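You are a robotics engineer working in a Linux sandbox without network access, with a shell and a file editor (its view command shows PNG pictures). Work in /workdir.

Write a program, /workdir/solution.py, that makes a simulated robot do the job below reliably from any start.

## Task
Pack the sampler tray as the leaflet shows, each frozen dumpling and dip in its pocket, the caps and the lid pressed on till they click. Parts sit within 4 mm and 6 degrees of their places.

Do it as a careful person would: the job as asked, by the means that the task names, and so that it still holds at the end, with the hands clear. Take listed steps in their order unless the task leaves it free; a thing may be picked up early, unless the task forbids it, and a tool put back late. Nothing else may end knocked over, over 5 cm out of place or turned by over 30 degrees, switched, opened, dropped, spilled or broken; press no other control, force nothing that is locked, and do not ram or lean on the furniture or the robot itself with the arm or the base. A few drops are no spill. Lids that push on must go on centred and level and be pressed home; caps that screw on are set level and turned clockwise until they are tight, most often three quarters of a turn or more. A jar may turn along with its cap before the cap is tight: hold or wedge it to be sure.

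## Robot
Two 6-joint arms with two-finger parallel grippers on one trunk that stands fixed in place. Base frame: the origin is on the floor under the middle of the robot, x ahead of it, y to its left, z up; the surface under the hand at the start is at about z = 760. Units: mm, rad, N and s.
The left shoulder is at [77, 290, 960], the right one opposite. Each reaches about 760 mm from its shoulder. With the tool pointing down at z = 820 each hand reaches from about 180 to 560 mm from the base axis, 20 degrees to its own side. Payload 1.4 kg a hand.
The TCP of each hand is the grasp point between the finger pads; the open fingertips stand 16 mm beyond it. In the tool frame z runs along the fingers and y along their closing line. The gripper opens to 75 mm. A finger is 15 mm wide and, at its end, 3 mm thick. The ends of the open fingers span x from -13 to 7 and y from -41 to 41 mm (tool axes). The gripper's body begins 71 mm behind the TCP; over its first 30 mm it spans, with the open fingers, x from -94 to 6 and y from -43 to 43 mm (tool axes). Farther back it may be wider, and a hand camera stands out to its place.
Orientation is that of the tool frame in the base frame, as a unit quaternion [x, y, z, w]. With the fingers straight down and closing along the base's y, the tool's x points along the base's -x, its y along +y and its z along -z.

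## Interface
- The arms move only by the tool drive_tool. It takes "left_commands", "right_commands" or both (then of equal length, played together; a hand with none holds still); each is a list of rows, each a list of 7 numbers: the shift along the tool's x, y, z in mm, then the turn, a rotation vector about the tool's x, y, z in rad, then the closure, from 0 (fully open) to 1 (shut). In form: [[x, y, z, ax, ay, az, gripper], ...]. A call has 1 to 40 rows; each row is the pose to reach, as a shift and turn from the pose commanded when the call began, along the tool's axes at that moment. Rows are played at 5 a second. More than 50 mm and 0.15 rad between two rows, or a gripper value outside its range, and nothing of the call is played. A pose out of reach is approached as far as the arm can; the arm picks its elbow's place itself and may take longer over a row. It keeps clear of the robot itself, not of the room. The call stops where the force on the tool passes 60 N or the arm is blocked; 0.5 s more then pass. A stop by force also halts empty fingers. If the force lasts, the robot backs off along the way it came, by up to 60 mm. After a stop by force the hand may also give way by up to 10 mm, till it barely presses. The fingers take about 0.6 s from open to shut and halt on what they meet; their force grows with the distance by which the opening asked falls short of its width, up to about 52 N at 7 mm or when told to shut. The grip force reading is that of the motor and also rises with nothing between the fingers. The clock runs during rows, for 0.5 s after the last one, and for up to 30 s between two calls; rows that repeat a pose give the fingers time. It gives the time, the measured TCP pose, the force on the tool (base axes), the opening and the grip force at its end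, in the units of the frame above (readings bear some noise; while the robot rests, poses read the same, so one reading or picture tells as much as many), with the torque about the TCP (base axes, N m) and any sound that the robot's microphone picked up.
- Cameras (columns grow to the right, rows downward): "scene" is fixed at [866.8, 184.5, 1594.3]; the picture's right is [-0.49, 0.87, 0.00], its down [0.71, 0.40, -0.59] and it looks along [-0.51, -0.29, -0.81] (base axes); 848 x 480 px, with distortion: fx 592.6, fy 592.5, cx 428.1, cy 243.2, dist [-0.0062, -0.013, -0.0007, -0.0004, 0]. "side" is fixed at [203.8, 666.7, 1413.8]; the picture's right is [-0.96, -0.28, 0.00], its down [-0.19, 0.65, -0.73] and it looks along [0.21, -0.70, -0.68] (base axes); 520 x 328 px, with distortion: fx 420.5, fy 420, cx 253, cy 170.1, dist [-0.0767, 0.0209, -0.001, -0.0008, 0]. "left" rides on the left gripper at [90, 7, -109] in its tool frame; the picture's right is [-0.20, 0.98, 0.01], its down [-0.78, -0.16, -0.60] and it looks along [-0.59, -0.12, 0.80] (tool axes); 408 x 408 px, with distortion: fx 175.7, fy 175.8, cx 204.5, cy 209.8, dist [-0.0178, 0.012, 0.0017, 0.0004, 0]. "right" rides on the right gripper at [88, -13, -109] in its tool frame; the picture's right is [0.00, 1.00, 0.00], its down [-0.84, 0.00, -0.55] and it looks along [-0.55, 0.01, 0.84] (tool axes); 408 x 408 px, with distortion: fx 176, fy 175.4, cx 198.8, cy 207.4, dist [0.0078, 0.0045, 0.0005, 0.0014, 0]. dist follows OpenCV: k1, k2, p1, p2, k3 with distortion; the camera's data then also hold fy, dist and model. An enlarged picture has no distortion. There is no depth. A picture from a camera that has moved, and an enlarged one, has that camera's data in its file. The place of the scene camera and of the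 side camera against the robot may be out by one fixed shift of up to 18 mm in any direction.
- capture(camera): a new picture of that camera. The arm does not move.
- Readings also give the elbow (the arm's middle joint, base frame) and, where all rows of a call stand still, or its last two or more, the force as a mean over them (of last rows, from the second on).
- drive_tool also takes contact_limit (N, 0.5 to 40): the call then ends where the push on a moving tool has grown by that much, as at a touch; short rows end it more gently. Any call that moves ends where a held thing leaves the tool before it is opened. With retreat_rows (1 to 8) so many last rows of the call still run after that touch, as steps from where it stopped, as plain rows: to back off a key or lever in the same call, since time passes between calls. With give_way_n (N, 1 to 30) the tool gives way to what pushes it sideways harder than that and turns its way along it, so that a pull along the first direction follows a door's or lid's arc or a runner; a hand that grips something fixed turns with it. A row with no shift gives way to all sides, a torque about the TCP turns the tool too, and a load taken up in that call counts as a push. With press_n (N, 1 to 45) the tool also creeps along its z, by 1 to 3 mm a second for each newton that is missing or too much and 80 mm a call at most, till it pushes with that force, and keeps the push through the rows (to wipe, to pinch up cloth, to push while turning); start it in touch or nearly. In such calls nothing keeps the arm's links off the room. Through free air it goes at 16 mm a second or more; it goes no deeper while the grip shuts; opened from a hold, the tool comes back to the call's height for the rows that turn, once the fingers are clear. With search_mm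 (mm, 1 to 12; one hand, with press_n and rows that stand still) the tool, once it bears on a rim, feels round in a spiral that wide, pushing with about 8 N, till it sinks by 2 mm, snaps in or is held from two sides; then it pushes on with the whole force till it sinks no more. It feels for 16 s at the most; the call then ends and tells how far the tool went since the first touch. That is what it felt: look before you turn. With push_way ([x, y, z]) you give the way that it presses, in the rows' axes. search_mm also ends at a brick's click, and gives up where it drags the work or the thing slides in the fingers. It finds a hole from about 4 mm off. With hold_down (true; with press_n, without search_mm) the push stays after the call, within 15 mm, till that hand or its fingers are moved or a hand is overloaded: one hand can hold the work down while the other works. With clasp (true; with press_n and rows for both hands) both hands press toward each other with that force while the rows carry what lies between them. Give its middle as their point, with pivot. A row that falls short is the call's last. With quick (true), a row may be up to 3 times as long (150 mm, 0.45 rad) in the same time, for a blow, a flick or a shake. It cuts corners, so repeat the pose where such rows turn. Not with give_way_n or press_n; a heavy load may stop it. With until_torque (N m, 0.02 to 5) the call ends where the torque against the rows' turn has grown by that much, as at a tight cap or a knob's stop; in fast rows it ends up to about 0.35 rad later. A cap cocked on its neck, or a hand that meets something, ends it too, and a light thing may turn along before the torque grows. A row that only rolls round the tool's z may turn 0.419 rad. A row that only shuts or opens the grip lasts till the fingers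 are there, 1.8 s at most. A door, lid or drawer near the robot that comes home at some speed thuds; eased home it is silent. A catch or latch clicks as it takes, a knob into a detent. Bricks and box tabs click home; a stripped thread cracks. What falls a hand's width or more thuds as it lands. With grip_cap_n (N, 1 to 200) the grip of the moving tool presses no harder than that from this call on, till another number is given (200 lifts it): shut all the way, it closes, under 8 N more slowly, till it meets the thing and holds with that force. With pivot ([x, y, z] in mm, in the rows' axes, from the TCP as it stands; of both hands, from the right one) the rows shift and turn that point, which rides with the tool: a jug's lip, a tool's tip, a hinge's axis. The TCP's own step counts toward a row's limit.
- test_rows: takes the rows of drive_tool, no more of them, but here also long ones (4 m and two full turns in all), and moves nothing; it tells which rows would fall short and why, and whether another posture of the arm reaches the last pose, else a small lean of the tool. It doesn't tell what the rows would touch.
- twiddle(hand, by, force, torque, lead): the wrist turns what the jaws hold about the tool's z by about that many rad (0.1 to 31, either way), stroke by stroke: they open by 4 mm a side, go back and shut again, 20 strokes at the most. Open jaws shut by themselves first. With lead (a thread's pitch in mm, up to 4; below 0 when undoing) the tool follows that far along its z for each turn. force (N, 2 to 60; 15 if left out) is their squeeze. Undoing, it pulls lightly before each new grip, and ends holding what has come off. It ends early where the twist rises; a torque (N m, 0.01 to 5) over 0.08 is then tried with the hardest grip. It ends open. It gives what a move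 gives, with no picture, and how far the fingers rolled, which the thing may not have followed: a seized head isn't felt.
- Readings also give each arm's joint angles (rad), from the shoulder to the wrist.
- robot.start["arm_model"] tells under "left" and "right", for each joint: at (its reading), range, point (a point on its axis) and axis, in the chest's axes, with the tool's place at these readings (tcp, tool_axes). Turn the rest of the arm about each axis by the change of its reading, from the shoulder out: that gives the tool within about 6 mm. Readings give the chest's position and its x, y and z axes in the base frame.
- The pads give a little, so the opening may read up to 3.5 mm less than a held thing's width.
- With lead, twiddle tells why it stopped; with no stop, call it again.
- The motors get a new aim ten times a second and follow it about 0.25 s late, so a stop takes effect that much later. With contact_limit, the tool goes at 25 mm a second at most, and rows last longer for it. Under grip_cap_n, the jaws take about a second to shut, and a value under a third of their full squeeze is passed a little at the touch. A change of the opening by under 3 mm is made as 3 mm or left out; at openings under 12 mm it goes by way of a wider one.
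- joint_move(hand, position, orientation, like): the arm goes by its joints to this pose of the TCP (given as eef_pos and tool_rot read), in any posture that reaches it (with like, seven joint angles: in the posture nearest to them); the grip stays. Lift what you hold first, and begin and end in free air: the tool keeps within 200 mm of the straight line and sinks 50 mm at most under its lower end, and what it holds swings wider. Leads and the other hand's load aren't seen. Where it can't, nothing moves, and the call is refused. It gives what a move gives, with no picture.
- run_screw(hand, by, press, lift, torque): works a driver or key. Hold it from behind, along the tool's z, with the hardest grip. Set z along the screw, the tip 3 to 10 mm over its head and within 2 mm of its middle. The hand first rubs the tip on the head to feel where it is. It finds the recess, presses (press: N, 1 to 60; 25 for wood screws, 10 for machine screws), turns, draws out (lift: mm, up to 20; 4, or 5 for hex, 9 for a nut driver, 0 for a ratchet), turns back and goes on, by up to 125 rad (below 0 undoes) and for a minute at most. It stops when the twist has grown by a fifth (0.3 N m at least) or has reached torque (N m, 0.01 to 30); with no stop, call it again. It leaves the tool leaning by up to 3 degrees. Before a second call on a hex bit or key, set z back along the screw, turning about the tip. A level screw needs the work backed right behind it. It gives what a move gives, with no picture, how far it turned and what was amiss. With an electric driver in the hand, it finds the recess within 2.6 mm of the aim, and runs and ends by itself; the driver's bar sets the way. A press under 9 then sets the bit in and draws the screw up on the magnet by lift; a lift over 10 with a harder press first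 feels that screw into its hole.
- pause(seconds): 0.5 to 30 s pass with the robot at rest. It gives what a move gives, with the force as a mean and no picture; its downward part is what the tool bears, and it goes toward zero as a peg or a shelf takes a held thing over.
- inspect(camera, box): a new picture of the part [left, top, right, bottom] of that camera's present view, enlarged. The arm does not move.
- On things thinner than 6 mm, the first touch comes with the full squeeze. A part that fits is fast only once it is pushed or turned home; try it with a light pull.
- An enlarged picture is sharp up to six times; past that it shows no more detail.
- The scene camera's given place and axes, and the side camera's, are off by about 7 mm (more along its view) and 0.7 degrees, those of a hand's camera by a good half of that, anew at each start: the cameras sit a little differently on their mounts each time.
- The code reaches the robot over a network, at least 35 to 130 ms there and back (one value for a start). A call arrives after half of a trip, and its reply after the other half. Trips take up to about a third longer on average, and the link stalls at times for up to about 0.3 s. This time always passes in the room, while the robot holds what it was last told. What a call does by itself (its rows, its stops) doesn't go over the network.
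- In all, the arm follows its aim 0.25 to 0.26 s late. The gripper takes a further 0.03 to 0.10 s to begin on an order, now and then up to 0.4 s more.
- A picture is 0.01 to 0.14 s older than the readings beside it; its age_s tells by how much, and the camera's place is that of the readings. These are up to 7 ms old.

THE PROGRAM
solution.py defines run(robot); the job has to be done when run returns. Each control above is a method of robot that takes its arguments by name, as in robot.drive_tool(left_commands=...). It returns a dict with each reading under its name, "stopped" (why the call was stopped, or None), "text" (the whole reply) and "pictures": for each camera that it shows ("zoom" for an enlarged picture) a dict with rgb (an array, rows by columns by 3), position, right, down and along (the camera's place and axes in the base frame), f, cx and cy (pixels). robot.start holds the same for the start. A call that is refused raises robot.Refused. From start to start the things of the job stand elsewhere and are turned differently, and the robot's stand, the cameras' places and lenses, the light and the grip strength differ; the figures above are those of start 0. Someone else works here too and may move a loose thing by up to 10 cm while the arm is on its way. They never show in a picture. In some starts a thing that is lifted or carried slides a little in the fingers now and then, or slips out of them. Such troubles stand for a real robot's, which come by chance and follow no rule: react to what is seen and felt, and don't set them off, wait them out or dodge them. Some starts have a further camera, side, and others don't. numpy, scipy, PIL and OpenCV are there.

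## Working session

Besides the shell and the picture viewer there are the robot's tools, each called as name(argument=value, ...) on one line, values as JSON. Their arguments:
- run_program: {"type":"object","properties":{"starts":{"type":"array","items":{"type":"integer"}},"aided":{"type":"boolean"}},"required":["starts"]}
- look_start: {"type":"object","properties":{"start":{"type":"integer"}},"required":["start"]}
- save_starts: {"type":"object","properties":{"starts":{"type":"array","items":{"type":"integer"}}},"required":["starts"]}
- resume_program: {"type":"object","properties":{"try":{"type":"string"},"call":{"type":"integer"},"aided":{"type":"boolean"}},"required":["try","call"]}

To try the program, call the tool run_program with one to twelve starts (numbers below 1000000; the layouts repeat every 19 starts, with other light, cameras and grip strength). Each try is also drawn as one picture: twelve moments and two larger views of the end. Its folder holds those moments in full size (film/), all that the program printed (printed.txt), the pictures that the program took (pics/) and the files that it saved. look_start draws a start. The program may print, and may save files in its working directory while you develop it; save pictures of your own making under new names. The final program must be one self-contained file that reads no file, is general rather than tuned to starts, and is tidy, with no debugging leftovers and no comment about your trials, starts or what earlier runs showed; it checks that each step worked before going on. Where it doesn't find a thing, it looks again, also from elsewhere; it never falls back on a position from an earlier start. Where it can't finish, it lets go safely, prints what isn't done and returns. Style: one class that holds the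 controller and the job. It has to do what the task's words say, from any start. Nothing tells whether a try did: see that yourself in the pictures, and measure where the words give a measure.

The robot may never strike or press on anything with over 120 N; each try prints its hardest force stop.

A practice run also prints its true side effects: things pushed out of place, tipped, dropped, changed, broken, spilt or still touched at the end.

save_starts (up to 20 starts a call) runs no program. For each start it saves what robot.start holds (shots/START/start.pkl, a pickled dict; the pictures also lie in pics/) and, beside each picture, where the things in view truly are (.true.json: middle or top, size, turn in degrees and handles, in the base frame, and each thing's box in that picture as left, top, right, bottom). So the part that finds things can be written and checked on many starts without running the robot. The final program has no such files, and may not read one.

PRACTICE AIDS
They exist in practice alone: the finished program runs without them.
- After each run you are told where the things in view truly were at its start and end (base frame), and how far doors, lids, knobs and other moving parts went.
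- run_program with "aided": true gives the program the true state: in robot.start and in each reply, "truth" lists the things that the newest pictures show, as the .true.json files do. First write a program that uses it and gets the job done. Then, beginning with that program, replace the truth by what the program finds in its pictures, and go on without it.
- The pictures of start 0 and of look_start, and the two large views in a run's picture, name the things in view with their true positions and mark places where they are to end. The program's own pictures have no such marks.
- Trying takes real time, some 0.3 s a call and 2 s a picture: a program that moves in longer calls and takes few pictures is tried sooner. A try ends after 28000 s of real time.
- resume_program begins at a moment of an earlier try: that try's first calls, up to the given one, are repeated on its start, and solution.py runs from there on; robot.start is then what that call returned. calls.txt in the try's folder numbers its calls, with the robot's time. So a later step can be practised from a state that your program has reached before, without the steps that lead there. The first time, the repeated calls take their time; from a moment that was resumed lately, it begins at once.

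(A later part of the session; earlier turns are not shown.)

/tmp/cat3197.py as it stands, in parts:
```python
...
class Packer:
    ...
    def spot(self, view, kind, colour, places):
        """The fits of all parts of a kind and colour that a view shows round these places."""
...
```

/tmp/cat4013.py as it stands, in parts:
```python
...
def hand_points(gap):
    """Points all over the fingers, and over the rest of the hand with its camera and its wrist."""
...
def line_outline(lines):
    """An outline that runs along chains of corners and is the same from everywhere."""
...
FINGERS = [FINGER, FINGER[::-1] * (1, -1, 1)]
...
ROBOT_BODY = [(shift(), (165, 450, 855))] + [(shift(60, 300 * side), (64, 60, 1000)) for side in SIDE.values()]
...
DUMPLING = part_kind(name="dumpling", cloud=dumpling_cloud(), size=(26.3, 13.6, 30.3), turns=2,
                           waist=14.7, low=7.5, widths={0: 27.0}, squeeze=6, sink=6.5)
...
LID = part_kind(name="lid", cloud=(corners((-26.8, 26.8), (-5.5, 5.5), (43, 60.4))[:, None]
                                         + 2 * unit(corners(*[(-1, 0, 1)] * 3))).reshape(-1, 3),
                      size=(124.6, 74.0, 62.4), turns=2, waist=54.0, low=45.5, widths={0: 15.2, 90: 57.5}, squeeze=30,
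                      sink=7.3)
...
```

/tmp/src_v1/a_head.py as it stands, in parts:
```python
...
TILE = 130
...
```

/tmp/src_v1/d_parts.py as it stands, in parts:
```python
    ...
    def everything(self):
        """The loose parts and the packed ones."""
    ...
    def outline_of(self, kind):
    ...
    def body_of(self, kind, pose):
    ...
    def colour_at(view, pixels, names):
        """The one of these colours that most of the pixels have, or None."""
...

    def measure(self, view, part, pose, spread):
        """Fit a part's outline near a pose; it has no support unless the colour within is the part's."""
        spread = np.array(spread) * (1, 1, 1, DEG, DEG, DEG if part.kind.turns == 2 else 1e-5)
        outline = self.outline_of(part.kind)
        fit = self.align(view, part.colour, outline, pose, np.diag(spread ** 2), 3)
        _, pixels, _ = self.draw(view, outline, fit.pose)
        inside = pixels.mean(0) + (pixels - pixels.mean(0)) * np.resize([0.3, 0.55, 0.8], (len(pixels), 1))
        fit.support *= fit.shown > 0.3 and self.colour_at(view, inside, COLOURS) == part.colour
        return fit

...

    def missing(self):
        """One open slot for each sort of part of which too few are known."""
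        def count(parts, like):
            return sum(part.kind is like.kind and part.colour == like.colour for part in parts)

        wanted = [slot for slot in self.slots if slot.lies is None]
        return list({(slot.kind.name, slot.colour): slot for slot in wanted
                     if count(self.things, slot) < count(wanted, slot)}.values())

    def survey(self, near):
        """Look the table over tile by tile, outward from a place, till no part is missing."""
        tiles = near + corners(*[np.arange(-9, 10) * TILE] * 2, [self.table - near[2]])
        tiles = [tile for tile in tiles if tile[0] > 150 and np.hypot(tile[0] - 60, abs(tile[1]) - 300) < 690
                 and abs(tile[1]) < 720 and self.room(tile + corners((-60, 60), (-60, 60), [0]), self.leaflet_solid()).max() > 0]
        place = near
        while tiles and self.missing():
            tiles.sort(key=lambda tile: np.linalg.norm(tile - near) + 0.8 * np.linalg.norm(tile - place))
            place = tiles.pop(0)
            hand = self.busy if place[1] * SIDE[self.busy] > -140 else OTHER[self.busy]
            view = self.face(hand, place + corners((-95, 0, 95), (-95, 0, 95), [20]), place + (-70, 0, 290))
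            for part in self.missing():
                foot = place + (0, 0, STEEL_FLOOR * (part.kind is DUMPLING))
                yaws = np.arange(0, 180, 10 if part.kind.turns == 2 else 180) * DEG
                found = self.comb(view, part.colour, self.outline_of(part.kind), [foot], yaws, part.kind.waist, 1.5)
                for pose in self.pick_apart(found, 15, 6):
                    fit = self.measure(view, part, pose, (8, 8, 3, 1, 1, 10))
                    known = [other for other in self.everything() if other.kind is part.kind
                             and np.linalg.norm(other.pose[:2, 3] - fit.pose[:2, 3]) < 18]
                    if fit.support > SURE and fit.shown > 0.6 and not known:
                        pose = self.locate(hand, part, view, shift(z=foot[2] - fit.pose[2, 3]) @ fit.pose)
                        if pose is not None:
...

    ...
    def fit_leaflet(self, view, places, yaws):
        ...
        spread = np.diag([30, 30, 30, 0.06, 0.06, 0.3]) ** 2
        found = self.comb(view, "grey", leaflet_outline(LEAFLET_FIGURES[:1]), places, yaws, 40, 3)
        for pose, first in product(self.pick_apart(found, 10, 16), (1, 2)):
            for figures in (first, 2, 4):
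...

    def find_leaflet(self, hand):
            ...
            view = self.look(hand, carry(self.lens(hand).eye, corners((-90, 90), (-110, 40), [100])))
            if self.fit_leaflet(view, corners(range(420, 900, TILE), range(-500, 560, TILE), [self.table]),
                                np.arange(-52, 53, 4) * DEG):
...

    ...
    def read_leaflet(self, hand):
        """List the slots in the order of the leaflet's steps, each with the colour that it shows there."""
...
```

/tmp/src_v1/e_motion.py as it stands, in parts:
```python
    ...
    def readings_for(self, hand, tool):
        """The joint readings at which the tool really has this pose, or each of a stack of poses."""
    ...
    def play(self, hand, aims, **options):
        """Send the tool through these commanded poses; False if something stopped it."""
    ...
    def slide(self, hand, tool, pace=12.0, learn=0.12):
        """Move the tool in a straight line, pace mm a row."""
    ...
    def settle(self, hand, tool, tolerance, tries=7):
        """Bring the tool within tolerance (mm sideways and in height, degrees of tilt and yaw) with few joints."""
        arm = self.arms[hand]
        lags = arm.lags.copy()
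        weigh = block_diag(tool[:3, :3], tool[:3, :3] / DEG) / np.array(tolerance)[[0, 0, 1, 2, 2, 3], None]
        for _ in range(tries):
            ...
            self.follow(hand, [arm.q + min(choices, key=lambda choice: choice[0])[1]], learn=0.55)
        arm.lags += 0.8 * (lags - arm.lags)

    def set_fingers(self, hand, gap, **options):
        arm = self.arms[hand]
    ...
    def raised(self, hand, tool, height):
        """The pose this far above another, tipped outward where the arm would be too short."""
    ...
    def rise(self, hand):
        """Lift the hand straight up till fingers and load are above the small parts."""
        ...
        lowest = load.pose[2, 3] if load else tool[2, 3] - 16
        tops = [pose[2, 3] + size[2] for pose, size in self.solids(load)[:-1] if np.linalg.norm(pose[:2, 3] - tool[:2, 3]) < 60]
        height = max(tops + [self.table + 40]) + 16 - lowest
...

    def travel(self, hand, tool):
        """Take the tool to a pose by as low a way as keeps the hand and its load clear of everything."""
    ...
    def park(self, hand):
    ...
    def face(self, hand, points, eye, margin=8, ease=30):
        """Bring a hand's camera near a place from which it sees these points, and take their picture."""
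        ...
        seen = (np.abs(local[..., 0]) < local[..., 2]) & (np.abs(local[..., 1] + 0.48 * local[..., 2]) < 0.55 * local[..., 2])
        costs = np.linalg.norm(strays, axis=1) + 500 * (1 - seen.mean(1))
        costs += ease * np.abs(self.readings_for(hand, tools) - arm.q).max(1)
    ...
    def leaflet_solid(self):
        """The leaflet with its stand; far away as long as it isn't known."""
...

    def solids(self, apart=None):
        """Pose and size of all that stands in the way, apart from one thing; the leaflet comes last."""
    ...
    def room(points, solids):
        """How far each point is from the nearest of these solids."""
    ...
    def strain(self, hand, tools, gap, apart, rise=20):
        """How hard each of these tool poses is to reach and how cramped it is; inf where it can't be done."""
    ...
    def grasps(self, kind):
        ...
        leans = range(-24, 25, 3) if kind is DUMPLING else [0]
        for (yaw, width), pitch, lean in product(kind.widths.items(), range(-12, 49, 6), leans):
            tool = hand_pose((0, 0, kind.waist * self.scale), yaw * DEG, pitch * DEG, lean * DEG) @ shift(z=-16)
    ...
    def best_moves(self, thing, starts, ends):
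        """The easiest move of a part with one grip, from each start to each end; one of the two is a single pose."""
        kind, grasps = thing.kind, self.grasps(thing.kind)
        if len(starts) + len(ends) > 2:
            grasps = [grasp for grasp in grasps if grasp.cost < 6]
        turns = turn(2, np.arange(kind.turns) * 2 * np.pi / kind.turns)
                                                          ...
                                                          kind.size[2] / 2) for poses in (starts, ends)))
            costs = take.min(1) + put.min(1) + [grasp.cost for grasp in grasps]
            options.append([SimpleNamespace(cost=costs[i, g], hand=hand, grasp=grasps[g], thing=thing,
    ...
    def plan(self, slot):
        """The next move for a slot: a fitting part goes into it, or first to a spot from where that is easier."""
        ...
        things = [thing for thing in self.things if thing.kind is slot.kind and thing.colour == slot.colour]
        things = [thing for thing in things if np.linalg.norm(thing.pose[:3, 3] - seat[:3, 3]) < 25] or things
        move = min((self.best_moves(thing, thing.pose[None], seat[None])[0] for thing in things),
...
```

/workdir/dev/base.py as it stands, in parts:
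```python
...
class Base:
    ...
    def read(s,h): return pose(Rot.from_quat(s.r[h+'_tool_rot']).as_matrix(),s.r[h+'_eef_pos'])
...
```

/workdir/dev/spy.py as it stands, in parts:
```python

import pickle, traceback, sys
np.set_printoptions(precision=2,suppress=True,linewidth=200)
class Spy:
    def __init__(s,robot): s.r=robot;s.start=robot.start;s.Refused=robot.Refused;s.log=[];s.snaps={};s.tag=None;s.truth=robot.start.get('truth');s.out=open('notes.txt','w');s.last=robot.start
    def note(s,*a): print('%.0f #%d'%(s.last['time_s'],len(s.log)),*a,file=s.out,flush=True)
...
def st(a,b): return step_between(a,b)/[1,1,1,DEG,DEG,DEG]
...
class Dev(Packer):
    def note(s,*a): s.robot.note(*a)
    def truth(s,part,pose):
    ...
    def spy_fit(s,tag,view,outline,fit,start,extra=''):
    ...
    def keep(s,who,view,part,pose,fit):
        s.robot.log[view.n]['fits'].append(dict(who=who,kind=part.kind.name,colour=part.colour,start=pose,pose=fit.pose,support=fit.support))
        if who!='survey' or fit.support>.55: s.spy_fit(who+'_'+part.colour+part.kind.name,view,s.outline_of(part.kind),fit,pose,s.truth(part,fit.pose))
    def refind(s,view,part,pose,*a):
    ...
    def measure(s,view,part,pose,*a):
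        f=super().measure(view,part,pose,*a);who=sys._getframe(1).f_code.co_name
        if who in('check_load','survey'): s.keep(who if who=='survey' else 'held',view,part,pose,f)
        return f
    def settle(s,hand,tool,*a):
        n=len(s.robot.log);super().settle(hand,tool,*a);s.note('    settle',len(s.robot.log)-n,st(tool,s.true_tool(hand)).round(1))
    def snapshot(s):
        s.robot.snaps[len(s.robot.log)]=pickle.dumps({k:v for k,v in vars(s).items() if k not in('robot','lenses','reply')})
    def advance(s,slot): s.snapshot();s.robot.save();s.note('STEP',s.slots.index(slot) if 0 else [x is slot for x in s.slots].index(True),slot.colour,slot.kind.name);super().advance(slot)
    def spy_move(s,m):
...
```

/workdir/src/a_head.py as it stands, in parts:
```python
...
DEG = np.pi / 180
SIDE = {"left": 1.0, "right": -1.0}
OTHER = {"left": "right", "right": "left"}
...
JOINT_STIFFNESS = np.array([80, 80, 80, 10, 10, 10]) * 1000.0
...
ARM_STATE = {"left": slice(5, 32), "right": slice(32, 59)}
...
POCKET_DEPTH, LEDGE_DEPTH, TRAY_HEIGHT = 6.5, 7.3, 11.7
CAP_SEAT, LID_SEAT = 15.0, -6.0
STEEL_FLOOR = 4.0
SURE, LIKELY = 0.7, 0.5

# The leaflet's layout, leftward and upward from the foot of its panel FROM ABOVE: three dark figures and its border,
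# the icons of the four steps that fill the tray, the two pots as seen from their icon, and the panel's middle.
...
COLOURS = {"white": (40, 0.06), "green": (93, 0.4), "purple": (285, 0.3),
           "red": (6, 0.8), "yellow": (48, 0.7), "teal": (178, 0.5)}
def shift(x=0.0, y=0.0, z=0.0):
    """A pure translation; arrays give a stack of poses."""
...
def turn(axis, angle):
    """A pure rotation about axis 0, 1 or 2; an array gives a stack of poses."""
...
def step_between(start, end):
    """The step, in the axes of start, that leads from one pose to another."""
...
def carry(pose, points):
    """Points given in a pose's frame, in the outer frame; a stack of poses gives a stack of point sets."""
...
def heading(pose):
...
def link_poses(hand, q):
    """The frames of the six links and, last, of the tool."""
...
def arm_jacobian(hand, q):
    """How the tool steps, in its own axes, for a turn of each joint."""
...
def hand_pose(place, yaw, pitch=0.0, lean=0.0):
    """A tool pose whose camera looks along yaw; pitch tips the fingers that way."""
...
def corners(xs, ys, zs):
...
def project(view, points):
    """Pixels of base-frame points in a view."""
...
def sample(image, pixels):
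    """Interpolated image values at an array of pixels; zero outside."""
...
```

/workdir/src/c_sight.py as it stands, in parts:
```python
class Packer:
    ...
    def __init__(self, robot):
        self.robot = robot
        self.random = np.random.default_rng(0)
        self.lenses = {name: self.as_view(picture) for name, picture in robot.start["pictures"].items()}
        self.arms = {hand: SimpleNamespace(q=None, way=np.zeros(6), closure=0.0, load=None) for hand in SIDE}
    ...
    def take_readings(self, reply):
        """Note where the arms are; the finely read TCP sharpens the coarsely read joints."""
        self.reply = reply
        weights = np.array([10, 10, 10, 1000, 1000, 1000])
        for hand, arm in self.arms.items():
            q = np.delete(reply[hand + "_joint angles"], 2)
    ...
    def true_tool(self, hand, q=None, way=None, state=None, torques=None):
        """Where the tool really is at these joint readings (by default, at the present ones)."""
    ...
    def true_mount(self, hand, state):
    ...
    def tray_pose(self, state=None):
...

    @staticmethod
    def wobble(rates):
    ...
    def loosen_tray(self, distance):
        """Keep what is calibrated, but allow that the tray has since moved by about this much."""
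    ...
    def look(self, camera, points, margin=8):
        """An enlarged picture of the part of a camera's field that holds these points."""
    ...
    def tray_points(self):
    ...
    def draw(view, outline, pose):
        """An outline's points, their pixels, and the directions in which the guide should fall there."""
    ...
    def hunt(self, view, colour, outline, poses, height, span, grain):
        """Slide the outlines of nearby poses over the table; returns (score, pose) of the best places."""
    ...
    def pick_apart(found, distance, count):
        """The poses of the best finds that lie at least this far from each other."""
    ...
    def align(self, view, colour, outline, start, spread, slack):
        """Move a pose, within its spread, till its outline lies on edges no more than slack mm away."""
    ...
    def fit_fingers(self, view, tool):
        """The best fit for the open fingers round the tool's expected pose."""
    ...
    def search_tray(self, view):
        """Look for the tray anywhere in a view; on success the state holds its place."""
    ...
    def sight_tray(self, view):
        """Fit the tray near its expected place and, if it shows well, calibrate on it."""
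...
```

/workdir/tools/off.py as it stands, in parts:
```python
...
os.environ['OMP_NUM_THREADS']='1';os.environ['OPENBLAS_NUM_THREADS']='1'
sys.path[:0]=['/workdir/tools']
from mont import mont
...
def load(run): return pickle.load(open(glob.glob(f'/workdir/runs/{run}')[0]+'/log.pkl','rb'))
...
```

```bash
cd /workdir && cat > tools/ed.py <<'E'
def sub(f,a,b,n=1):
    f=f if '/' in f else '/workdir/src/'+f
    s=open(f).read();assert s.count(a)>=1,(f,a);assert n==0 or s.count(a)==1,('many',f,a);open(f,'w').write(s.replace(a,b))
def between(f,a,z,b):
    f=f if '/' in f else '/workdir/src/'+f
    s=open(f).read();i=s.index(a);j=s.index(z,i+1) if z else len(s);open(f,'w').write(s[:i]+b+s[j:])
E
python - <<'E'
import sys;sys.path.insert(0,'tools')
from ed import *
between('d_parts.py','    def measure(','    def missing(','''    def over_tray(self, pose, margin=0):
        place = np.linalg.solve(self.tray_pose(), pose)[:2, 3]
        return (np.abs(place) < np.array([125.5, 74.8]) * self.scale + margin).all()

    def measure(self, view, part, pose, spread):
        """Fit a part's outline near a pose; it has no support unless the colour within is the part's."""
        spread = np.array(spread) * (1, 1, 1, DEG, DEG, DEG if part.kind.turns == 2 else 1e-5)
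        outline = self.outline_of(part.kind)
        fit = self.align(view, part.colour, outline, pose, np.diag(spread ** 2), 3)
        _, pixels, _ = self.draw(view, outline, fit.pose)
        inside, around = (pixels.mean(0) + (pixels - pixels.mean(0)) * np.resize(reach, (len(pixels), 1))
                          for reach in ([0.3, 0.55, 0.8], [1.2, 1.4]))
        fit.support *= fit.shown > 0.3 and self.colour_at(view, inside, COLOURS) == part.colour
        if part.colour == "white" and self.over_tray(fit.pose) and fit.pose[2, 3] < self.state[2] + 5:
            fit.support *= np.median(sample(view.rgb, inside)) > 1.6 * np.percentile(sample(view.rgb, around), 40)
        return fit

    def comb(self, view, colour, outline, places, yaws, rise, span, grain):
        """Hunt for an outline, in these turns, round each of the places that a view shows."""
        found = []
        for place in places:
            if sample(view.clear, project(view, place + corners((-span, 0, span), (-span, 0, span), [rise]))).any():
                found += self.hunt(view, colour, outline, shift(*place) @ turn(2, yaws), place[2] + rise, span, grain)
        return found

    def refind(self, view, part, pose, spread=(8, 8, 3, 0.3, 0.3, 15)):
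        """The best fit for a part that may lie a little off the given pose, with the score of the hunt for it."""
        yaws = np.array([0, -7, 7, -14, 14] if part.kind.turns == 2 else [0]) * DEG
        found = self.hunt(view, part.colour, self.outline_of(part.kind), pose @ turn(2, yaws),
                          pose[2, 3] + part.kind.waist, 13, 1.2)
        fits = [self.measure(view, part, start, spread) for start in [pose] + self.pick_apart(found, 2, 2)]
        best = max(fits, key=lambda fit: fit.support)
        best.score = max((score for score, _ in found), default=0)
        return best

    def locate(self, hand, part, pose):
        """Check a find from two more sides; its pose, or None if it doesn't hold up."""
        fits = []
        for side in (1, -1):
            view = self.face(hand, self.body_of(part.kind, pose), pose[:3, 3] + (-60, 90 * side, 210), 14)
            fits.append(self.refind(view, part, pose))
            if fits[-1].support < 0.6 or np.mean([fit.support + fit.score for fit in fits]) < 1.2 + 0.08 * len(fits):
                return None
        return shift(*np.mean([fit.pose[:3, 3] for fit in fits], axis=0)) @ turn(2, heading(fits[-1].pose))

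''')
between('d_parts.py','    def survey(','    # The leaflet','''    def gather(self, view, part, cells):
        """Note the parts of one sort that a view shows round these places, as long as any are missing."""
        kind = part.kind
        feet = cells + (0, 0, STEEL_FLOOR * (kind is DUMPLING))
        yaws = np.arange(0, 180, 10 if kind.turns == 2 else 180) * DEG
        found = self.comb(view, part.colour, self.outline_of(kind), feet, yaws, kind.waist, 0.62 * CELL, 1.5)
        for pose in self.pick_apart([find for find in found if find[0] > LIKELY], 15, 6):
            fit = self.refind(view, part, pose)
            others = [other.pose[:2, 3] for other in self.everything() if other.colour == part.colour]
            new = all(np.linalg.norm(other - fit.pose[:2, 3]) > 20 for other in others)
            needed = any(slot.kind is kind and slot.colour == part.colour for slot in self.missing())
            if new and needed and fit.support + fit.score > 1.25 and fit.shown > 0.6:
                pose = self.locate(view.hand, part, pose)
                if pose is not None:
                    self.things.append(SimpleNamespace(kind=kind, colour=part.colour, pose=pose))

    def survey(self, near, width):
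        """Look the table over in squares so many cells wide, outward from a place, till no part is missing."""
        steps = (np.arange(width) - (width - 1) / 2) * CELL
        squares = []
        for middle in near + corners(*[np.arange(-7, 8) * width * CELL] * 2, [self.table - near[2]]):
            cells = middle + corners(steps, steps, [0])
            x, y, _ = cells.T
            usable = (x > 150) & (np.abs(y) < 720) & (np.hypot(x - 60, np.abs(y) - 300) < 690)
            usable &= self.room(cells, self.leaflet_solid()) > -4
            squares += [cells[usable]] * int(usable.any())
        place = near
        while squares and self.missing():
            squares.sort(key=lambda cells: np.linalg.norm(cells.mean(0) - near) + 0.8 * np.linalg.norm(cells.mean(0) - place))
            cells = squares.pop(0)
            place = cells.mean(0)
            hand = self.busy if place[1] * SIDE[self.busy] > -70 else OTHER[self.busy]
            field = (cells[:, None] + corners((-65, 65), (-65, 65), (0, 45))).reshape(-1, 3)
            view = self.face(hand, field, place + (-70, 0, 200 + 45 * width))
            for part in self.missing():
                self.gather(view, part, cells)

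    def search(self):
        """Survey the table again and again, from where a part was last seen, till none is missing."""
        for width in (3, 2, 2, 3, 2):
            self.survey(self.last_seen + self.random.uniform(-20, 20, 3), width)
        if self.missing():
            raise RuntimeError("not found: " + ", ".join(f"{slot.colour} {slot.kind.name}" for slot in self.missing()))

''')
sub('d_parts.py','places, yaws, 40, 3)','places, yaws, 40, 73, 3)')
sub('d_parts.py','range(420, 900, TILE), range(-500, 560, TILE)','range(420, 900, 130), range(-500, 560, 130)')
sub('a_head.py','STEEL_FLOOR = 4.0\n','STEEL_FLOOR = 4.0\nCELL = 80\n')
sub('c_sight.py','''        self.random = np.random.default_rng(0)
''','''        self.random, self.clicks, self.setbacks = np.random.default_rng(0), 0, 0
''')
sub('c_sight.py','''        self.reply = reply
''','''        self.reply = reply
        self.clicks += any(sound in str(reply.get("heard")) for sound in ("snap", "click"))
''')
# motion
sub('e_motion.py','''        arm.lags += 0.8 * (lags - arm.lags)
''','''        arm.lags += 0.8 * (lags - arm.lags)
        return np.linalg.norm(step_between(self.true_tool(hand), tool) / (6, 6, 6, 0.08, 0.08, 0.08)) < 1
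''')
sub('e_motion.py','''with few joints."""''','''with few joints.

        False if it can't even get near.
        """''')
sub('e_motion.py','for pose, size in self.solids(load)[:-1] if','for pose, size in self.part_solids(load) if')
between('e_motion.py','    def solids(','    @staticmethod','''    def part_solids(self, apart):
        return [(part.pose, np.array(part.kind.size) * self.scale) for part in self.everything() if part is not apart]

    def solids(self, apart=None):
        """Pose and size of all that stands in the way, apart from one thing."""
        tray = self.tray_pose() @ shift(z=-TRAY_HEIGHT * self.scale), np.array([125.5, 74.8, TRAY_HEIGHT]) * self.scale
        return [tray] + self.part_solids(apart) + self.leaflet_solid() + ROBOT_BODY

''')
sub('e_motion.py','''        costs = np.linalg.norm(strays, axis=1) + 500''','''        rays = (eye + strays)[:, None] - points
        seen &= points[:, 0] + rays[..., 0] * (845 - points[:, 2]) / np.maximum(rays[..., 2], 50) > 155  # past the plate's edge
        costs = np.linalg.norm(strays, axis=1) + 500''')
sub('e_motion.py','range(-12, 49, 6)','range(-18, 49, 6)')
sub('e_motion.py','''            costs = take.min(1) +''','''            take = take + self.random.uniform(0, 1, take.shape[1:]) ** 0.2 * 2 * max(self.setbacks - 1, 0)
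            costs = take.min(1) +''')
sub('e_motion.py','''one of the two is a single pose."""''','''one of the two is a single pose.

        After setbacks chance has a say, so that a grip that fails isn't tried for ever.
        """''')
sub('e_motion.py','if np.linalg.norm(thing.pose[:3, 3] - seat[:3, 3]) < 25] or things','if self.over_tray(thing.pose)] or things')
E
cat > src/f_job.py <<'E'

    # Handling

    def close_up(self, hand, part, pose, margin):
        return self.look(hand, carry(pose, part.kind.cloud * self.scale), margin)

    def forget(self, thing):
        """Give up what is known of a part's place, so that it is looked for anew."""
        self.things = [other for other in self.things if other is not thing]
        self.last_seen = thing.pose[:3, 3]

    def confirm(self, hand, thing, needed):
        """Look whether a part still lies about where it did, and note its place."""
        fit = self.refind(self.close_up(hand, thing, thing.pose, 45), thing, thing.pose)
        if fit.support < needed:
            self.forget(thing)
            return False
        thing.pose = shift(*fit.pose[:3, 3]) @ turn(2, heading(fit.pose))
        return True

    def pick_up(self, move):
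        """Grip a part and lift it; False if it isn't in the fingers then."""
        hand, thing, grasp = move.hand, move.thing, move.grasp
        arm, kind = self.arms[hand], thing.kind
        thing.pose = thing.pose @ move.take
        for gap in np.minimum(grasp.width + np.array([20, 16, 13, 10]), 75):
            if self.room(carry(thing.pose @ grasp.tool, hand_points(gap)[0]), self.solids(thing)).min() > 2:
                break
        arm.closure, top = 1 - gap / 75, kind.size[2] - kind.low + 4
        self.travel(hand, self.raised(hand, thing.pose @ grasp.tool, top + 35))
        for height, tolerance in ((top, (2, 3, 3, 3)), (0, (1.3, 1, 2, 1.5))):
            if not self.confirm(hand, thing, 0.6):
                return False
            tool = self.raised(hand, thing.pose @ grasp.tool, height)
            self.slide(hand, tool)
            if not self.settle(hand, tool, tolerance):
                return False
        if not self.confirm(hand, thing, LIKELY):
            return False
        if np.linalg.norm(step_between(self.true_tool(hand), thing.pose @ grasp.tool)[:3]) > 4:
            return False
        self.set_fingers(hand, 0, grip_cap_n=kind.squeeze)
        hold = np.linalg.solve(self.true_tool(hand), thing.pose)
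        self.note("gripped", arm.gap, grasp.width, step_between(np.linalg.inv(grasp.tool), hold))
        if abs(arm.gap + 1 - grasp.width) > 4:
            self.set_fingers(hand, gap)
            return False
        arm.load, arm.hold, arm.width, arm.source = thing, hold, grasp.width, thing.pose
        self.rise(hand)
        if self.feel_load(hand):
            self.measure_load(hand, self.close_up(hand, thing, thing.pose, 45))
        return bool(arm.load)

    def feel_load(self, hand):
        """Whether the part is still in the fingers; if not, it counts as lost here."""
        arm = self.arms[hand]
        if arm.gap < arm.width - 6 or "left the tool" in str(self.reply.get("stopped")):
            self.note("lost", arm.gap)
            self.forget(arm.load)
            arm.load = None
        return bool(arm.load)

    def measure_load(self, hand, view):
        """Note how the part sits in the fingers."""
        arm = self.arms[hand]
        tool = view.eye @ np.linalg.inv(self.true_mount(hand, self.state))
        fit = self.measure(view, arm.load, tool @ arm.hold, (2, 1.5, 0.4, 1, 1, 2))
        if fit.support < SURE:
            slid = self.refind(view, arm.load, tool @ arm.hold, (6, 2, 4, 3, 10, 4))
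            fit = slid if slid.support > fit.support + 0.15 else fit
        if fit.support > LIKELY:
            arm.hold = np.linalg.solve(tool, fit.pose)
            arm.load.pose = self.true_tool(hand) @ arm.hold

    def watch_tray(self, view):
        """Renew the tray's place from a close view; False if it isn't where it was."""
        self.loosen_tray(0.7)
        return self.sight_tray(view)

    def above(self, hand, seat, height):
        """The tool's pose that has the held part this high over a seat."""
        return self.raised(hand, seat @ np.linalg.inv(self.arms[hand].hold), height)

    def lower(self, hand, seat, tolerance):
        """Let the held part sink from just above a seat; True if it goes all the way."""
        arm = self.arms[hand]
        kind = arm.load.kind
        if not self.settle(hand, self.above(hand, seat, kind.sink + 3), tolerance):
            return False
        for depth in (0, 2, 5):
            self.slide(hand, shift(z=-depth) @ seat @ np.linalg.inv(arm.hold), 4, learn=0)
            miss = step_between(seat, arm.load.pose)
            self.note("lower", depth, miss / (1, 1, 1, DEG, DEG, DEG), self.reply[hand + "_wrist_force"], arm.gap)
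            if miss[2] < 1.2:
                break
        return miss[2] < 0.65 * kind.sink and np.linalg.norm(miss[:2]) < 2.2

    def let_go(self, hand):
        arm = self.arms[hand]
        thing, arm.load = arm.load, None
        thing.pose = shift(*thing.pose[:3, 3]) @ turn(2, heading(thing.pose))
        self.set_fingers(hand, min(arm.width + 12, 75))
        self.rise(hand)

    def lay_aside(self, hand, spot):
        """Set the held part down on a free spot."""
        self.travel(hand, self.above(hand, spot, 50))
        if self.feel_load(hand):
            self.slide(hand, self.above(hand, spot, 10))
            self.lower(hand, shift(z=-1.5) @ spot, (3, 3, 3, 3))
            self.let_go(hand)

    def bring(self, move):
        """Take the held part into its slot, with an eye on it and on the tray; False if it doesn't get there."""
        hand, thing = move.hand, move.thing
        height, doubtful = 50, True
        for _ in range(8):
            seat = self.seat(move.slot) @ move.put
            if not np.isfinite(self.readings_for(hand, self.above(hand, seat, 50))).all():
                break
            (self.travel if height == 50 else self.slide)(hand, self.above(hand, seat, height))
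            if not self.feel_load(hand):
                break
            view = self.close_up(hand, thing, thing.pose, 85)
            if not self.watch_tray(view) and doubtful:
                self.rise(hand)
                self.find_tray(hand, 50)
                height, doubtful = 50, np.linalg.norm((self.seat(move.slot) - seat)[:2, 3]) > 5
                continue
            self.measure_load(hand, view)
            seat = self.seat(move.slot) @ move.put
            if height < 50 and self.lower(hand, seat, (0.6, 1.5, 2, 0.25 if thing.kind is LID else 1.5)):
                return self.feel_load(hand)
            height = thing.kind.sink + 4 if np.linalg.norm((thing.pose - seat)[:2, 3]) < 8 else 50
        return False

    def check_slot(self, view, slot):
        """Measure the part in a slot; True if it lies there well within the tolerance."""
        seat = self.seat(slot)
        fit = self.refind(view, slot, seat, (4, 4, 0.5, 1, 1, 8))
        miss = step_between(seat, fit.pose)
        self.note("check", slot.colour, slot.kind.name, round(fit.support, 2), miss / (1, 1, 1, DEG, DEG, DEG))
        good = fit.support > LIKELY and np.linalg.norm(miss[:2]) < 3 and abs(miss[5]) < 4 * DEG
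        slot.lies = np.linalg.solve(self.tray_pose(), fit.pose) if good else None
        self.last_seen = seat[:3, 3]
        return good

    def fill(self, slot):
        """Move a part toward a slot; False on a setback."""
        move = self.plan(slot)
        hand, clicks = move.hand, self.clicks
        self.spy_move(move)
        if not self.pick_up(move):
            return False
        if not move.slot:
            self.lay_aside(hand, move.spot @ move.put)
            return True
        if not self.bring(move):
            return False
        self.let_go(hand)
        self.forget(move.thing)
        slot.lies, slot.clicked = np.linalg.solve(self.tray_pose(), move.thing.pose), self.clicks > clicks
        view = self.close_up(hand, slot, self.seat(slot), 85)
        self.watch_tray(view)
        return slot.clicked or self.check_slot(view, slot)

    def press(self, slot):
        """Push a cap or the lid down at its middle with the shut fingertips; True if it clicks."""
        def aim(force):
            wrench = np.r_[-force * tool[2, :3], 0, 0, 0]
            q = self.readings_for(hand, shift(z=-0.25 * force) @ tool)
            return link_poses(hand, q + wrench @ arm_jacobian(hand, q) / JOINT_STIFFNESS)[-1]

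        top = carry(self.tray_pose() @ slot.lies, (0, 0, slot.kind.size[2] * self.scale))
        yaws, pitches = np.array(list(product(range(-90, 91, 10), range(8, 45, 4)))).T * DEG
        tools = hand_pose(top, yaws, pitches) @ shift(-4.5, 0, -16)
        costs = {hand: self.strain(hand, tools, 0, None) + 2 * pitches ** 2 + self.readings_for(hand, tools)[:, 5] ** 2
                 for hand in SIDE}
        hand = min(SIDE, key=lambda hand: np.nanmin(np.r_[costs[hand], np.inf]))
        tool, clicks = tools[np.nanargmin(costs[hand])], self.clicks
        self.travel(hand, self.raised(hand, tool, 25))
        self.set_fingers(hand, 0, grip_cap_n=20)
        self.slide(hand, shift(z=5) @ tool)
        self.settle(hand, shift(z=5) @ tool, (1, 1.5, 2, 3))
        self.slide(hand, shift(z=-2) @ tool, learn=0)
        for force in range(6, 49, 6):
            moved = self.play(hand, [aim(force - 3), aim(force), aim(force)])
            slot.clicked = self.clicks > clicks
            self.note("press", force, self.true_tool(hand)[:3, 3] - tool[:3, 3], self.reply[hand + "_wrist_force"], slot.clicked)
            if slot.clicked or not moved:
                break
        if moved:
            self.play(hand, [aim(less) for less in np.linspace(force, 0, 6)[1:]])
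        self.slide(hand, self.raised(hand, tool, 25), learn=0)
        self.set_fingers(hand, 75)
        view = self.close_up(hand, slot, self.seat(slot), 85)
        self.watch_tray(view)
        if not slot.clicked and self.check_slot(view, slot) and self.setbacks % 2:
            slot.lies = None
        return slot.clicked

    def withdraw(self):
        """Put back what a hand still holds and lift the hand clear."""
        arm = self.arms[self.busy]
        self.rise(self.busy)
        if arm.load:
            self.lay_aside(self.busy, arm.source)

    # The job

    def sight_fingers(self, hand):
        """Measure where the fingertips are against the hand's camera, before a background that shows them."""
        shifts = ARM_STATE[hand].start + np.arange(18, 21)
        for y, pitch in product((130, 280), (0.85, 0.25, 0.55)):
            self.travel(hand, hand_pose((360, y * SIDE[hand], 1000), 0, pitch))
            tool = self.true_tool(hand)
            view = self.look(hand, carry(tool, np.vstack(FINGERS)), 14)
            fit = self.fit_fingers(view, tool)
            self.spy_fit("fingers", view, line_outline(FINGERS), fit, tool)
            if fit.support > 0.85:
                self.state[shifts] += step_between(fit.pose, tool)[:3]
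                self.spread[shifts, shifts] = np.array([0.3, 0.2, 0.4]) ** 2
                return

    def find_tray(self, hand, doubt):
        """Find the tray from above, near its last place or else anywhere."""
        self.loosen_tray(doubt)
        for y, yaw in product((130, 0, 250), (0, -0.5, 0.5)):
            self.travel(hand, hand_pose((320, y * SIDE[hand], 1010), yaw * SIDE[hand], 0.25))
            if doubt < 100 and self.sight_tray(self.look(hand, self.tray_points(), 40)):
                return
            if self.search_tray(self.look(hand, corners((350, 680), (-450, 250), [self.table]))):
                return
        raise RuntimeError("the sampler tray was not found")

    def calibrate_arm(self, hand):
        """Look at the tray from all round till the arm's errors are known."""
        good = 0
        for _ in range(16):
            eye = self.state[:3] + self.random.uniform((-260, -70, 140), (-60, 280, 270)) * (1, SIDE[hand], 1)
            good += self.sight_tray(self.face(hand, self.tray_points(), eye + (0, 0, 60 * (good < 2)), 15, ease=-10))
            if good == 8:
                return
        raise RuntimeError(f"the {hand} arm could not be calibrated")

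    def prepare(self):
        """Calibrate both arms, read the leaflet and find all parts."""
        self.sight_fingers("left")
        self.sight_fingers("right")
        self.find_tray("right", 300)
        self.find_tray("left", 0)
        self.find_leaflet("left")
        self.calibrate_arm("left")
        self.read_leaflet("left")
        self.calibrate_arm("right")
        self.survey(self.state[:3] - (80, 0, 0), 3)
        self.last_seen = np.median([self.state[:3]] + [thing.pose[:3, 3] for thing in self.things], axis=0)
        self.search()
        self.worktop = Delaunay(np.vstack([self.body_of(thing.kind, thing.pose) for thing in self.things])[:, :2])
        self.steel = Delaunay(np.vstack([self.body_of(DUMPLING, thing.pose @ np.diag([0.6, 0.6, 0, 1]))
                                         for thing in self.things if thing.kind is DUMPLING])[:, :2])

    def check_filling(self):
        """Look the packed parts over from above; those that don't lie well count as loose again."""
        hand = "right" if self.state[1] < 0 else "left"
        self.loosen_tray(2)
        if not self.sight_tray(self.face(hand, self.tray_points(), self.state[:3] + (-60, 0, 240))):
            self.find_tray(hand, 50)
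            return False
        packed = [slot for slot in self.slots if slot.lies is not None and slot.kind is not LID]
        uppermost = {tuple(slot.place[:2]): slot for slot in packed}.values()
        return all([self.check_slot(self.close_up(hand, slot, self.seat(slot), 25), slot) for slot in uppermost if not slot.clicked])

    def advance(self, slot):
        """Take one step toward having a slot filled and, if it has to click, pressed home; False on a setback."""
        if slot.lies is not None:
            return self.press(slot)
        self.search()
        if (slot.kind is LID or self.setbacks == 3) and not self.check_filling():
            return False
        return self.fill(slot)

    def undone(self):
        return [slot for slot in self.slots if slot.lies is None or (slot.kind.name in ("cap", "lid") and not slot.clicked)]

    def work(self):
        """Go through the leaflet's steps in their order."""
        for _ in range(50):
            undone = self.undone()
            if not undone or self.setbacks > PATIENCE:
                return
            if not self.advance(undone[0]):
                self.setbacks += 1
                self.withdraw()
            elif len(self.undone()) < len(undone):
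                self.setbacks = 0

    def pack(self):
        """Do the whole job, or as much of it as can be done."""
        try:
            self.prepare()
            self.work()
        except (RuntimeError, self.robot.Refused) as trouble:
            print("Stopped:", trouble)
        self.withdraw()
        self.park(self.busy)
        for slot in self.undone():
            print(f"Not done: {slot.colour} {slot.kind.name}")
E
python - <<'E'
import sys;sys.path.insert(0,'/workdir/tools')
from ed import *
sub('a_head.py','CELL = 80\n','CELL = 80\nPATIENCE = 9\n')
f='/workdir/dev/spy.py'
sub(f,'import pickle, traceback, sys\n','import pickle, traceback, sys\nPATIENCE=3\n')
sub(f,"support=fit.support))","support=fit.support,score=getattr(fit,'score',0)))")
sub(f,"if who!='survey' or fit.support>.55: s.spy_fit(who+'_'+part.colour+part.kind.name,view,s.outline_of(part.kind),fit,pose,s.truth(part,fit.pose))",
 "if who!='gather' or fit.support+fit.score>1.25: s.spy_fit(who+'_'+part.colour+part.kind.name,view,s.outline_of(part.kind),fit,pose,'sc %.2f '%getattr(fit,'score',0)+s.truth(part,fit.pose))")
sub(f,"if who in('check_load','survey'): s.keep(who if who=='survey' else 'held',view,part,pose,f)","if who=='measure_load': s.keep('held',view,part,pose,f)")
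sub(f,"n=len(s.robot.log);super().settle(hand,tool,*a);s.note('    settle',len(s.robot.log)-n,st(tool,s.true_tool(hand)).round(1))","n=len(s.robot.log);r=super().settle(hand,tool,*a);s.note('    settle',len(s.robot.log)-n,st(tool,s.true_tool(hand)).round(1),'' if r else 'FAR');return r")
sub(f,"slot.colour,slot.kind.name);super().advance(slot)","slot.colour,slot.kind.name);r=super().advance(slot);r or s.note('SETBACK');return r")
E
grep -n "busy" src/c_sight.py; sh tools/mk.sh full && time python tools/t_plan.py 1 | cut -c1-150
```

```text
19:        self.things, self.slots, self.leaflet, self.busy = [], [], shift(5000), "left"
0 6s l24/6 l12 l12/3 r18/6 l6/-6 l12 l12/-6 l24(5) l6/9 r12 r12 r6 r6 r6 
1 7s l30/6 l18 l-6 l30/-3(4) l6/-6 l18/6 l-6/6 l30(5) l6/9 r30 r12 r24 r12 rx24 
2 9s r24 r18 l18 r0/9 r6/-9 l6>sr6 r6/6 r6(4) r18/-9 r6 r12 r6 r6 r6 
3 15s r24 l36 l12/6 r36/3(5) l30/-3(5) r18/-3 l42(5) r24(5) l12/9 r12 r12 r12 r6 r6 
4 2s r24 l24/3 l12 r0/6 l18/-6 r6/-6 r0/6 r0 r0/-6 r6 r6 r6 r6 r24 
5 5s l24 l0/3 l-12/3 l12/-6 l0/-6 l18 l0/-6 l18(4) l6/6 l30 l30 l30 r30 rx42 
6 16s r18 l30/3 l-12 r24/6(3) l-18/6(5) l18/9 l6>r24/6(3) l6/-3>r0 l6/9 r12 r12 r6 r6 r6 
7 25s l12/6>r12/-6 l42 l18/3 l18>r0/6(5) l30(6) l12>r6 l42(6) l18>r0(3) l24/9(3) r18 r12 r18 r6 r12 
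8 15s r12 r24/-3 l18/3 l12>r0/-3 l24/-6(3) r24/3 r0/-3 r12(3) l24/9(3) r6 r6 r12 r6 r6 
9 15s r6 r30/-3 l24/-6>r6 r18/6 l12/6>sr12/6 r36/-12(5) r30/6(4) r42(5) r18/-9 r12 r12 r6 r12 r18 
10 11s l-12/-6 l12 l0/3 l-6/-3(5) l0/6 l12 l0(4) l12/3(5) l6/6 r30 l24 r24 r18 rx42 
11 15s r18 r18/-3 r-6/9 r12/-9 r24/9(4) l6>r6 r6/-12 l6>sr0(4) l18/9 r6 r0 r6 r0 r6 
12 20s r42/-3 l36/6 l24 l12>r-6/6(5) l36/3(6) l18>r6 r36/-6(8) l12/3>r6 l18/9 r18 r12 r12 r6 r18 
13 13s l30/6 l18 l6 l-6/-3(5) l0/6 l6/9 l-12/3(4) l6>r0(3) l6/6 r12 r12 r6 r6 r12 
14 10s r0 r18/-3 r18/-3 r6/-6 r24/6(3) l18/-9>sr6 r0/6 r18/-3(5) l30>sr0/6 r0 r6 r6 r6 r18 
15 23s l12/6>r0/18(6) l18/6>r0/9 l30 r30/-18(17) l36/3(6) r30/-3 l42/9(8) l24>r0/9(6) l24>r6/-6 r30 r18 r30 r18 r36>rx24 
16 9s r18 l18/3 l6/9 r12/6 l12/-6 l24 r12/6 l6>sr0(3) l12/6 r6 r12 r6 r-12 r6 
17 5s l18 l6 l12/6 l6/-6 l0/-6 l18 l0/-6 l12(4) l0/6 r6 r12 r6 r6 r6 
18 8s r6/-3 l18 l12/6 l12>r0/6 l12/-6 l24/3 r6/6 r18(4) l12/6 r0 r-12 r6 r6 r6 
real	1m55.649s
user	3m31.158s
sys	0m14.572s
```

run_program(starts=[48,53,55,56], aided=true)

```text
start 48: the program ran to its end; ended at 311 s after 226 calls; force stops 0; side effects: none; picture: runs/014_start48/film.png
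truly, at the start (base frame, mm): black sampler tray middle [530.0, 81.0, 770.0], turned -90.0 degrees; frozen white dumpling middle [425.0, 362.0, 783.0], turned 64.0 degrees; frozen white dumpling middle [366.0, 312.0, 783.0], turned 80.0 degrees; frozen white dumpling middle [519.0, 291.0, 783.0], turned 39.0 degrees; frozen green dumpling middle [404.0, 438.0, 783.0], turned 132.0 degrees; frozen green dumpling middle [462.0, 419.0, 783.0], turned -9.0 degrees; frozen green dumpling middle [491.0, 359.0, 783.0], turned -152.0 degrees; frozen purple dumpling middle [333.0, 397.0, 783.0], turned -51.0 degrees; frozen purple dumpling middle [464.0, 303.0, 783.0], turned -146.0 degrees; frozen purple dumpling middle [403.0, 254.0, 783.0], turned -8.0 degrees; red dip pot middle [317.0, 491.0, 778.0], turned 179.0 degrees; yellow dip pot middle [336.0, 136.0, 778.0], turned -50.0 degrees; white pot cap middle [381.0, 18.0, 769.0], turned -116.0 degrees; white pot cap middle [402.0, -96.0, 769.0], turned -96.0 degrees; clear sampler lid middle [590.0, -220.0, 795.0], turned -56.0 degrees; frozen dumpling tray middle [438.0, 352.0, 769.0], turned -66.0 degrees
truly, at the end (base frame, mm): black sampler tray middle [530.0, 81.0, 770.0], turned -90.0 degrees; frozen white dumpling middle [425.0, 362.0, 783.0], turned 64.0 degrees; frozen white dumpling middle [366.0, 312.0, 783.0], turned 80.0 degrees; frozen white dumpling middle [519.0, 291.0, 783.0], turned 39.0 degrees; frozen green dumpling middle [404.0, 438.0, 783.0], turned 132.0 degrees; frozen green dumpling middle [462.0, 419.0, 783.0], turned -9.0 degrees; frozen green dumpling middle [491.0, 359.0, 783.0], turned -152.0 degrees; frozen purple dumpling middle [333.0, 397.0, 783.0], turned -51.0 degrees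; frozen purple dumpling middle [464.0, 303.0, 783.0], turned -146.0 degrees; frozen purple dumpling middle [403.0, 254.0, 783.0], turned -8.0 degrees; red dip pot middle [317.0, 491.0, 778.0], turned 179.0 degrees; yellow dip pot middle [336.0, 136.0, 778.0], turned -50.0 degrees; white pot cap middle [381.0, 18.0, 769.0], turned -116.0 degrees; white pot cap middle [402.0, -96.0, 769.0], turned -96.0 degrees; clear sampler lid middle [590.0, -220.0, 795.0], turned -56.0 degrees
  r = _umath_linalg.det(a, signature=signature)
crashed ~~^^^^^^^^^^^^^^^^^^^^^^^^
    raise LinAlgError("SVD did not converge")
numpy.linalg.LinAlgError: SVD did not converge

start 53: the program ran to its end; ended at 427 s after 291 calls; force stops 0; side effects: none; picture: runs/014_start53/film.png
truly, at the start (base frame, mm): black sampler tray middle [592.0, -115.0, 763.0], turned -77.0 degrees; frozen white dumpling middle [442.0, 201.0, 776.0], turned 129.0 degrees; frozen white dumpling middle [566.0, 201.0, 776.0], turned 68.0 degrees; frozen white dumpling middle [514.0, 180.0, 776.0], turned -70.0 degrees; frozen green dumpling middle [585.0, 107.0, 776.0], turned -164.0 degrees; frozen green dumpling middle [467.0, 105.0, 776.0], turned -62.0 degrees; frozen green dumpling middle [510.0, 105.0, 776.0], turned -107.0 degrees; frozen purple dumpling middle [552.0, 259.0, 776.0], turned 51.0 degrees; frozen purple dumpling middle [428.0, 148.0, 776.0], turned 32.0 degrees; frozen purple dumpling middle [477.0, 243.0, 776.0], turned 6.0 degrees; red dip pot middle [437.0, -56.0, 771.0], turned 100.0 degrees; yellow dip pot middle [466.0, -175.0, 771.0], turned 130.0 degrees; white pot cap middle [496.0, -395.0, 762.0], turned 139.0 degrees; white pot cap middle [430.0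, -233.0, 762.0], turned 177.0 degrees; clear sampler lid middle [668.0, -359.0, 788.0], turned -157.0 degrees; frozen dumpling tray middle [508.0, 169.0, 763.0], turned -74.0 degrees
truly, at the end (base frame, mm): black sampler tray middle [591.0, -116.0, 763.0], turned -77.0 degrees; frozen white dumpling middle [642.0, -143.0, 777.0], turned 104.0 degrees; frozen white dumpling middle [566.0, 201.0, 776.0], turned 68.0 degrees; frozen white dumpling middle [587.0, -92.0, 777.0], turned -81.0 degrees; frozen green dumpling middle [585.0, 107.0, 776.0], turned -164.0 degrees; frozen green dumpling middle [467.0, 105.0, 776.0], turned -62.0 degrees; frozen green dumpling middle [510.0, 105.0, 776.0], turned -107.0 degrees; frozen purple dumpling middle [552.0, 259.0, 776.0], turned 51.0 degrees; frozen purple dumpling middle [428.0, 148.0, 776.0], turned 32.0 degrees; frozen purple dumpling middle [477.0, 243.0, 776.0], turned 6.0 degrees; red dip pot middle [437.0, -56.0, 771.0], turned 100.0 degrees; yellow dip pot middle [466.0, -175.0, 771.0], turned 130.0 degrees; white pot cap middle [496.0, -395.0, 762.0], turned 139.0 degrees; white pot cap middle [430.0, -233.0, 762.0], turned 177.0 degrees; clear sampler lid middle [668.0, -359.0, 788.0], turned -157.0 degrees; frozen dumpling tray middle [508.0, 169.0, 763.0], turned -74.0 degrees
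crashed ^^^^^^^^^^
  File "solution.py", line 800, in gather
    others = [other.pose[:2, 3] for other in self.everything() if other.colour == part.colour]
                                                                  ^^^^^^^^^^^^
AttributeError: 'types.SimpleNamespace' object has no attribute 'colour'

start 55: the program ran to its end; ended at 758 s after 586 calls; force stops 0; side effects: none; picture: runs/014_start55/film.png
truly, at the start (base frame, mm): black sampler tray middle [395.0, -38.0, 769.0], turned -77.0 degrees; frozen white dumpling middle [349.0, 260.0, 782.0], turned 175.0 degrees; frozen white dumpling middle [288.0, 239.0, 782.0], turned 74.0 degrees; frozen white dumpling middle [389.0, 350.0, 782.0], turned -62.0 degrees; frozen green dumpling middle [335.0, 337.0, 782.0], turned -8.0 degrees; frozen green dumpling middle [266.0, 319.0, 782.0], turned 137.0 degrees; frozen green dumpling middle [361.0, 187.0, 782.0], turned -138.0 degrees; frozen purple dumpling middle [292.0, 167.0, 782.0], turned 88.0 degrees; frozen purple dumpling middle [404.0, 245.0, 782.0], turned -112.0 degrees; frozen purple dumpling middle [416.0, 167.0, 782.0], turned -59.0 degrees; red dip pot middle [280.0, -143.0, 776.0], turned -96.0 degrees; yellow dip pot middle [252.0, 40.0, 776.0], turned 154.0 degrees; white pot cap middle [263.0, -16.0, 768.0], turned 131.0 degrees; white pot cap middle [315.0, -243.0, 768.0], turned 78.0 degrees; clear sampler lid middle [514.0, -342.0, 794.0], turned -147.0 degrees; frozen dumpling tray middle [346.0, 247.0, 768.0], turned -82.0 degrees
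truly, at the end (base frame, mm): black sampler tray middle [412.0, -34.0, 769.0], turned -80.0 degrees; frozen white dumpling middle [407.0, -13.0, 783.0], turned 104.0 degrees; frozen white dumpling middle [461.0, -63.0, 783.0], turned 97.0 degrees; frozen white dumpling middle [354.0, 41.0, 783.0], turned 100.0 degrees; frozen green dumpling middle [451.0, -5.0, 783.0], turned -80.0 degrees; frozen green dumpling middle [396.0, 48.0, 783.0], turned 101.0 degrees; frozen green dumpling middle [376.0, -81.0, 783.0], turned 99.0 degrees; frozen purple dumpling middle [439.0, 58.0, 783.0], turned 104.0 degrees; frozen purple dumpling middle [366.0, -18.0, 783.0], turned -80.0 degrees; frozen purple dumpling middle [418.0, -74.0, 783.0], turned -78.0 degrees; red dip pot middle [398.0, -132.0, 781.0], turned -76.0 degrees; yellow dip pot middle [459.0, -122.0, 781.0], turned 156.0 degrees; white pot cap middle [398.0, -132.0, 796.0], turned 90.0 degrees; white pot cap middle [459.0, -122.0, 794.0], turned 97.0 degrees; clear sampler lid middle [514.0, -342.0, 794.0], turned -147.0 degrees; frozen dumpling tray middle [346.0, 247.0, 768.0], turned -82.0 degrees
crashed ^^^^^^^^^^
  File "solution.py", line 800, in gather
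    others = [other.pose[:2, 3] for other in self.everything() if other.colour == part.colour]
                                                                  ^^^^^^^^^^^^
AttributeError: 'types.SimpleNamespace' object has no attribute 'colour'

start 56: the program ran to its end; ended at 504 s after 346 calls; force stops 0; side effects: none; picture: runs/014_start56/film.png
truly, at the start (base frame, mm): black sampler tray middle [400.0, -150.0, 767.0], turned -84.0 degrees; frozen white dumpling middle [420.0, 62.0, 780.0], turned -90.0 degrees; frozen white dumpling middle [500.0, 40.0, 780.0], turned -24.0 degrees; frozen white dumpling middle [523.0, 161.0, 780.0], turned 53.0 degrees; frozen green dumpling middle [452.0, 163.0, 780.0], turned -143.0 degrees; frozen green dumpling middle [521.0, 83.0, 780.0], turned -140.0 degrees; frozen green dumpling middle [391.0, 202.0, 780.0], turned -113.0 degrees; frozen purple dumpling middle [369.0, 29.0, 780.0], turned -158.0 degrees; frozen purple dumpling middle [376.0, 133.0, 780.0], turned 13.0 degrees; frozen purple dumpling middle [450.0, 111.0, 780.0], turned -1.0 degrees; red dip pot middle [222.0, -308.0, 775.0], turned -170.0 degrees; yellow dip pot middle [259.0, -13.0, 775.0], turned 60.0 degrees; white pot cap middle [251.0, -163.0, 766.0], turned 20.0 degrees; white pot cap middle [245.0, -249.0, 766.0], turned 146.0 degrees; clear sampler lid middle [339.0, -455.0, 791.0], turned 178.0 degrees; frozen dumpling tray middle [440.0, 111.0, 767.0], turned -97.0 degrees
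truly, at the end (base frame, mm): black sampler tray middle [400.0, -150.0, 767.0], turned -84.0 degrees; frozen white dumpling middle [446.0, -179.0, 781.0], turned 96.0 degrees; frozen white dumpling middle [500.0, 40.0, 780.0], turned -24.0 degrees; frozen white dumpling middle [398.0, -125.0, 781.0], turned -87.0 degrees; frozen green dumpling middle [452.0, 163.0, 780.0], turned -143.0 degrees; frozen green dumpling middle [521.0, 83.0, 780.0], turned -140.0 degrees; frozen green dumpling middle [391.0, 202.0, 780.0], turned -113.0 degrees; frozen purple dumpling middle [369.0, 29.0, 780.0], turned -158.0 degrees; frozen purple dumpling middle [376.0, 133.0, 780.0], turned 13.0 degrees; frozen purple dumpling middle [450.0, 111.0, 780.0], turned -1.0 degrees; red dip pot middle [222.0, -308.0, 775.0], turned -170.0 degrees; yellow dip pot middle [259.0, -13.0, 775.0], turned 60.0 degrees; white pot cap middle [251.0, -163.0, 766.0], turned 20.0 degrees; white pot cap middle [245.0, -249.0, 766.0], turned 146.0 degrees; clear sampler lid middle [339.0, -455.0, 791.0], turned 178.0 degrees; dumpling middle [624.0, -311.0, 773.0]
crashed ^^^^^^^^^^
  File "solution.py", line 800, in gather
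    others = [other.pose[:2, 3] for other in self.everything() if other.colour == part.colour]
                                                                  ^^^^^^^^^^^^
AttributeError: 'types.SimpleNamespace' object has no attribute 'colour'
```

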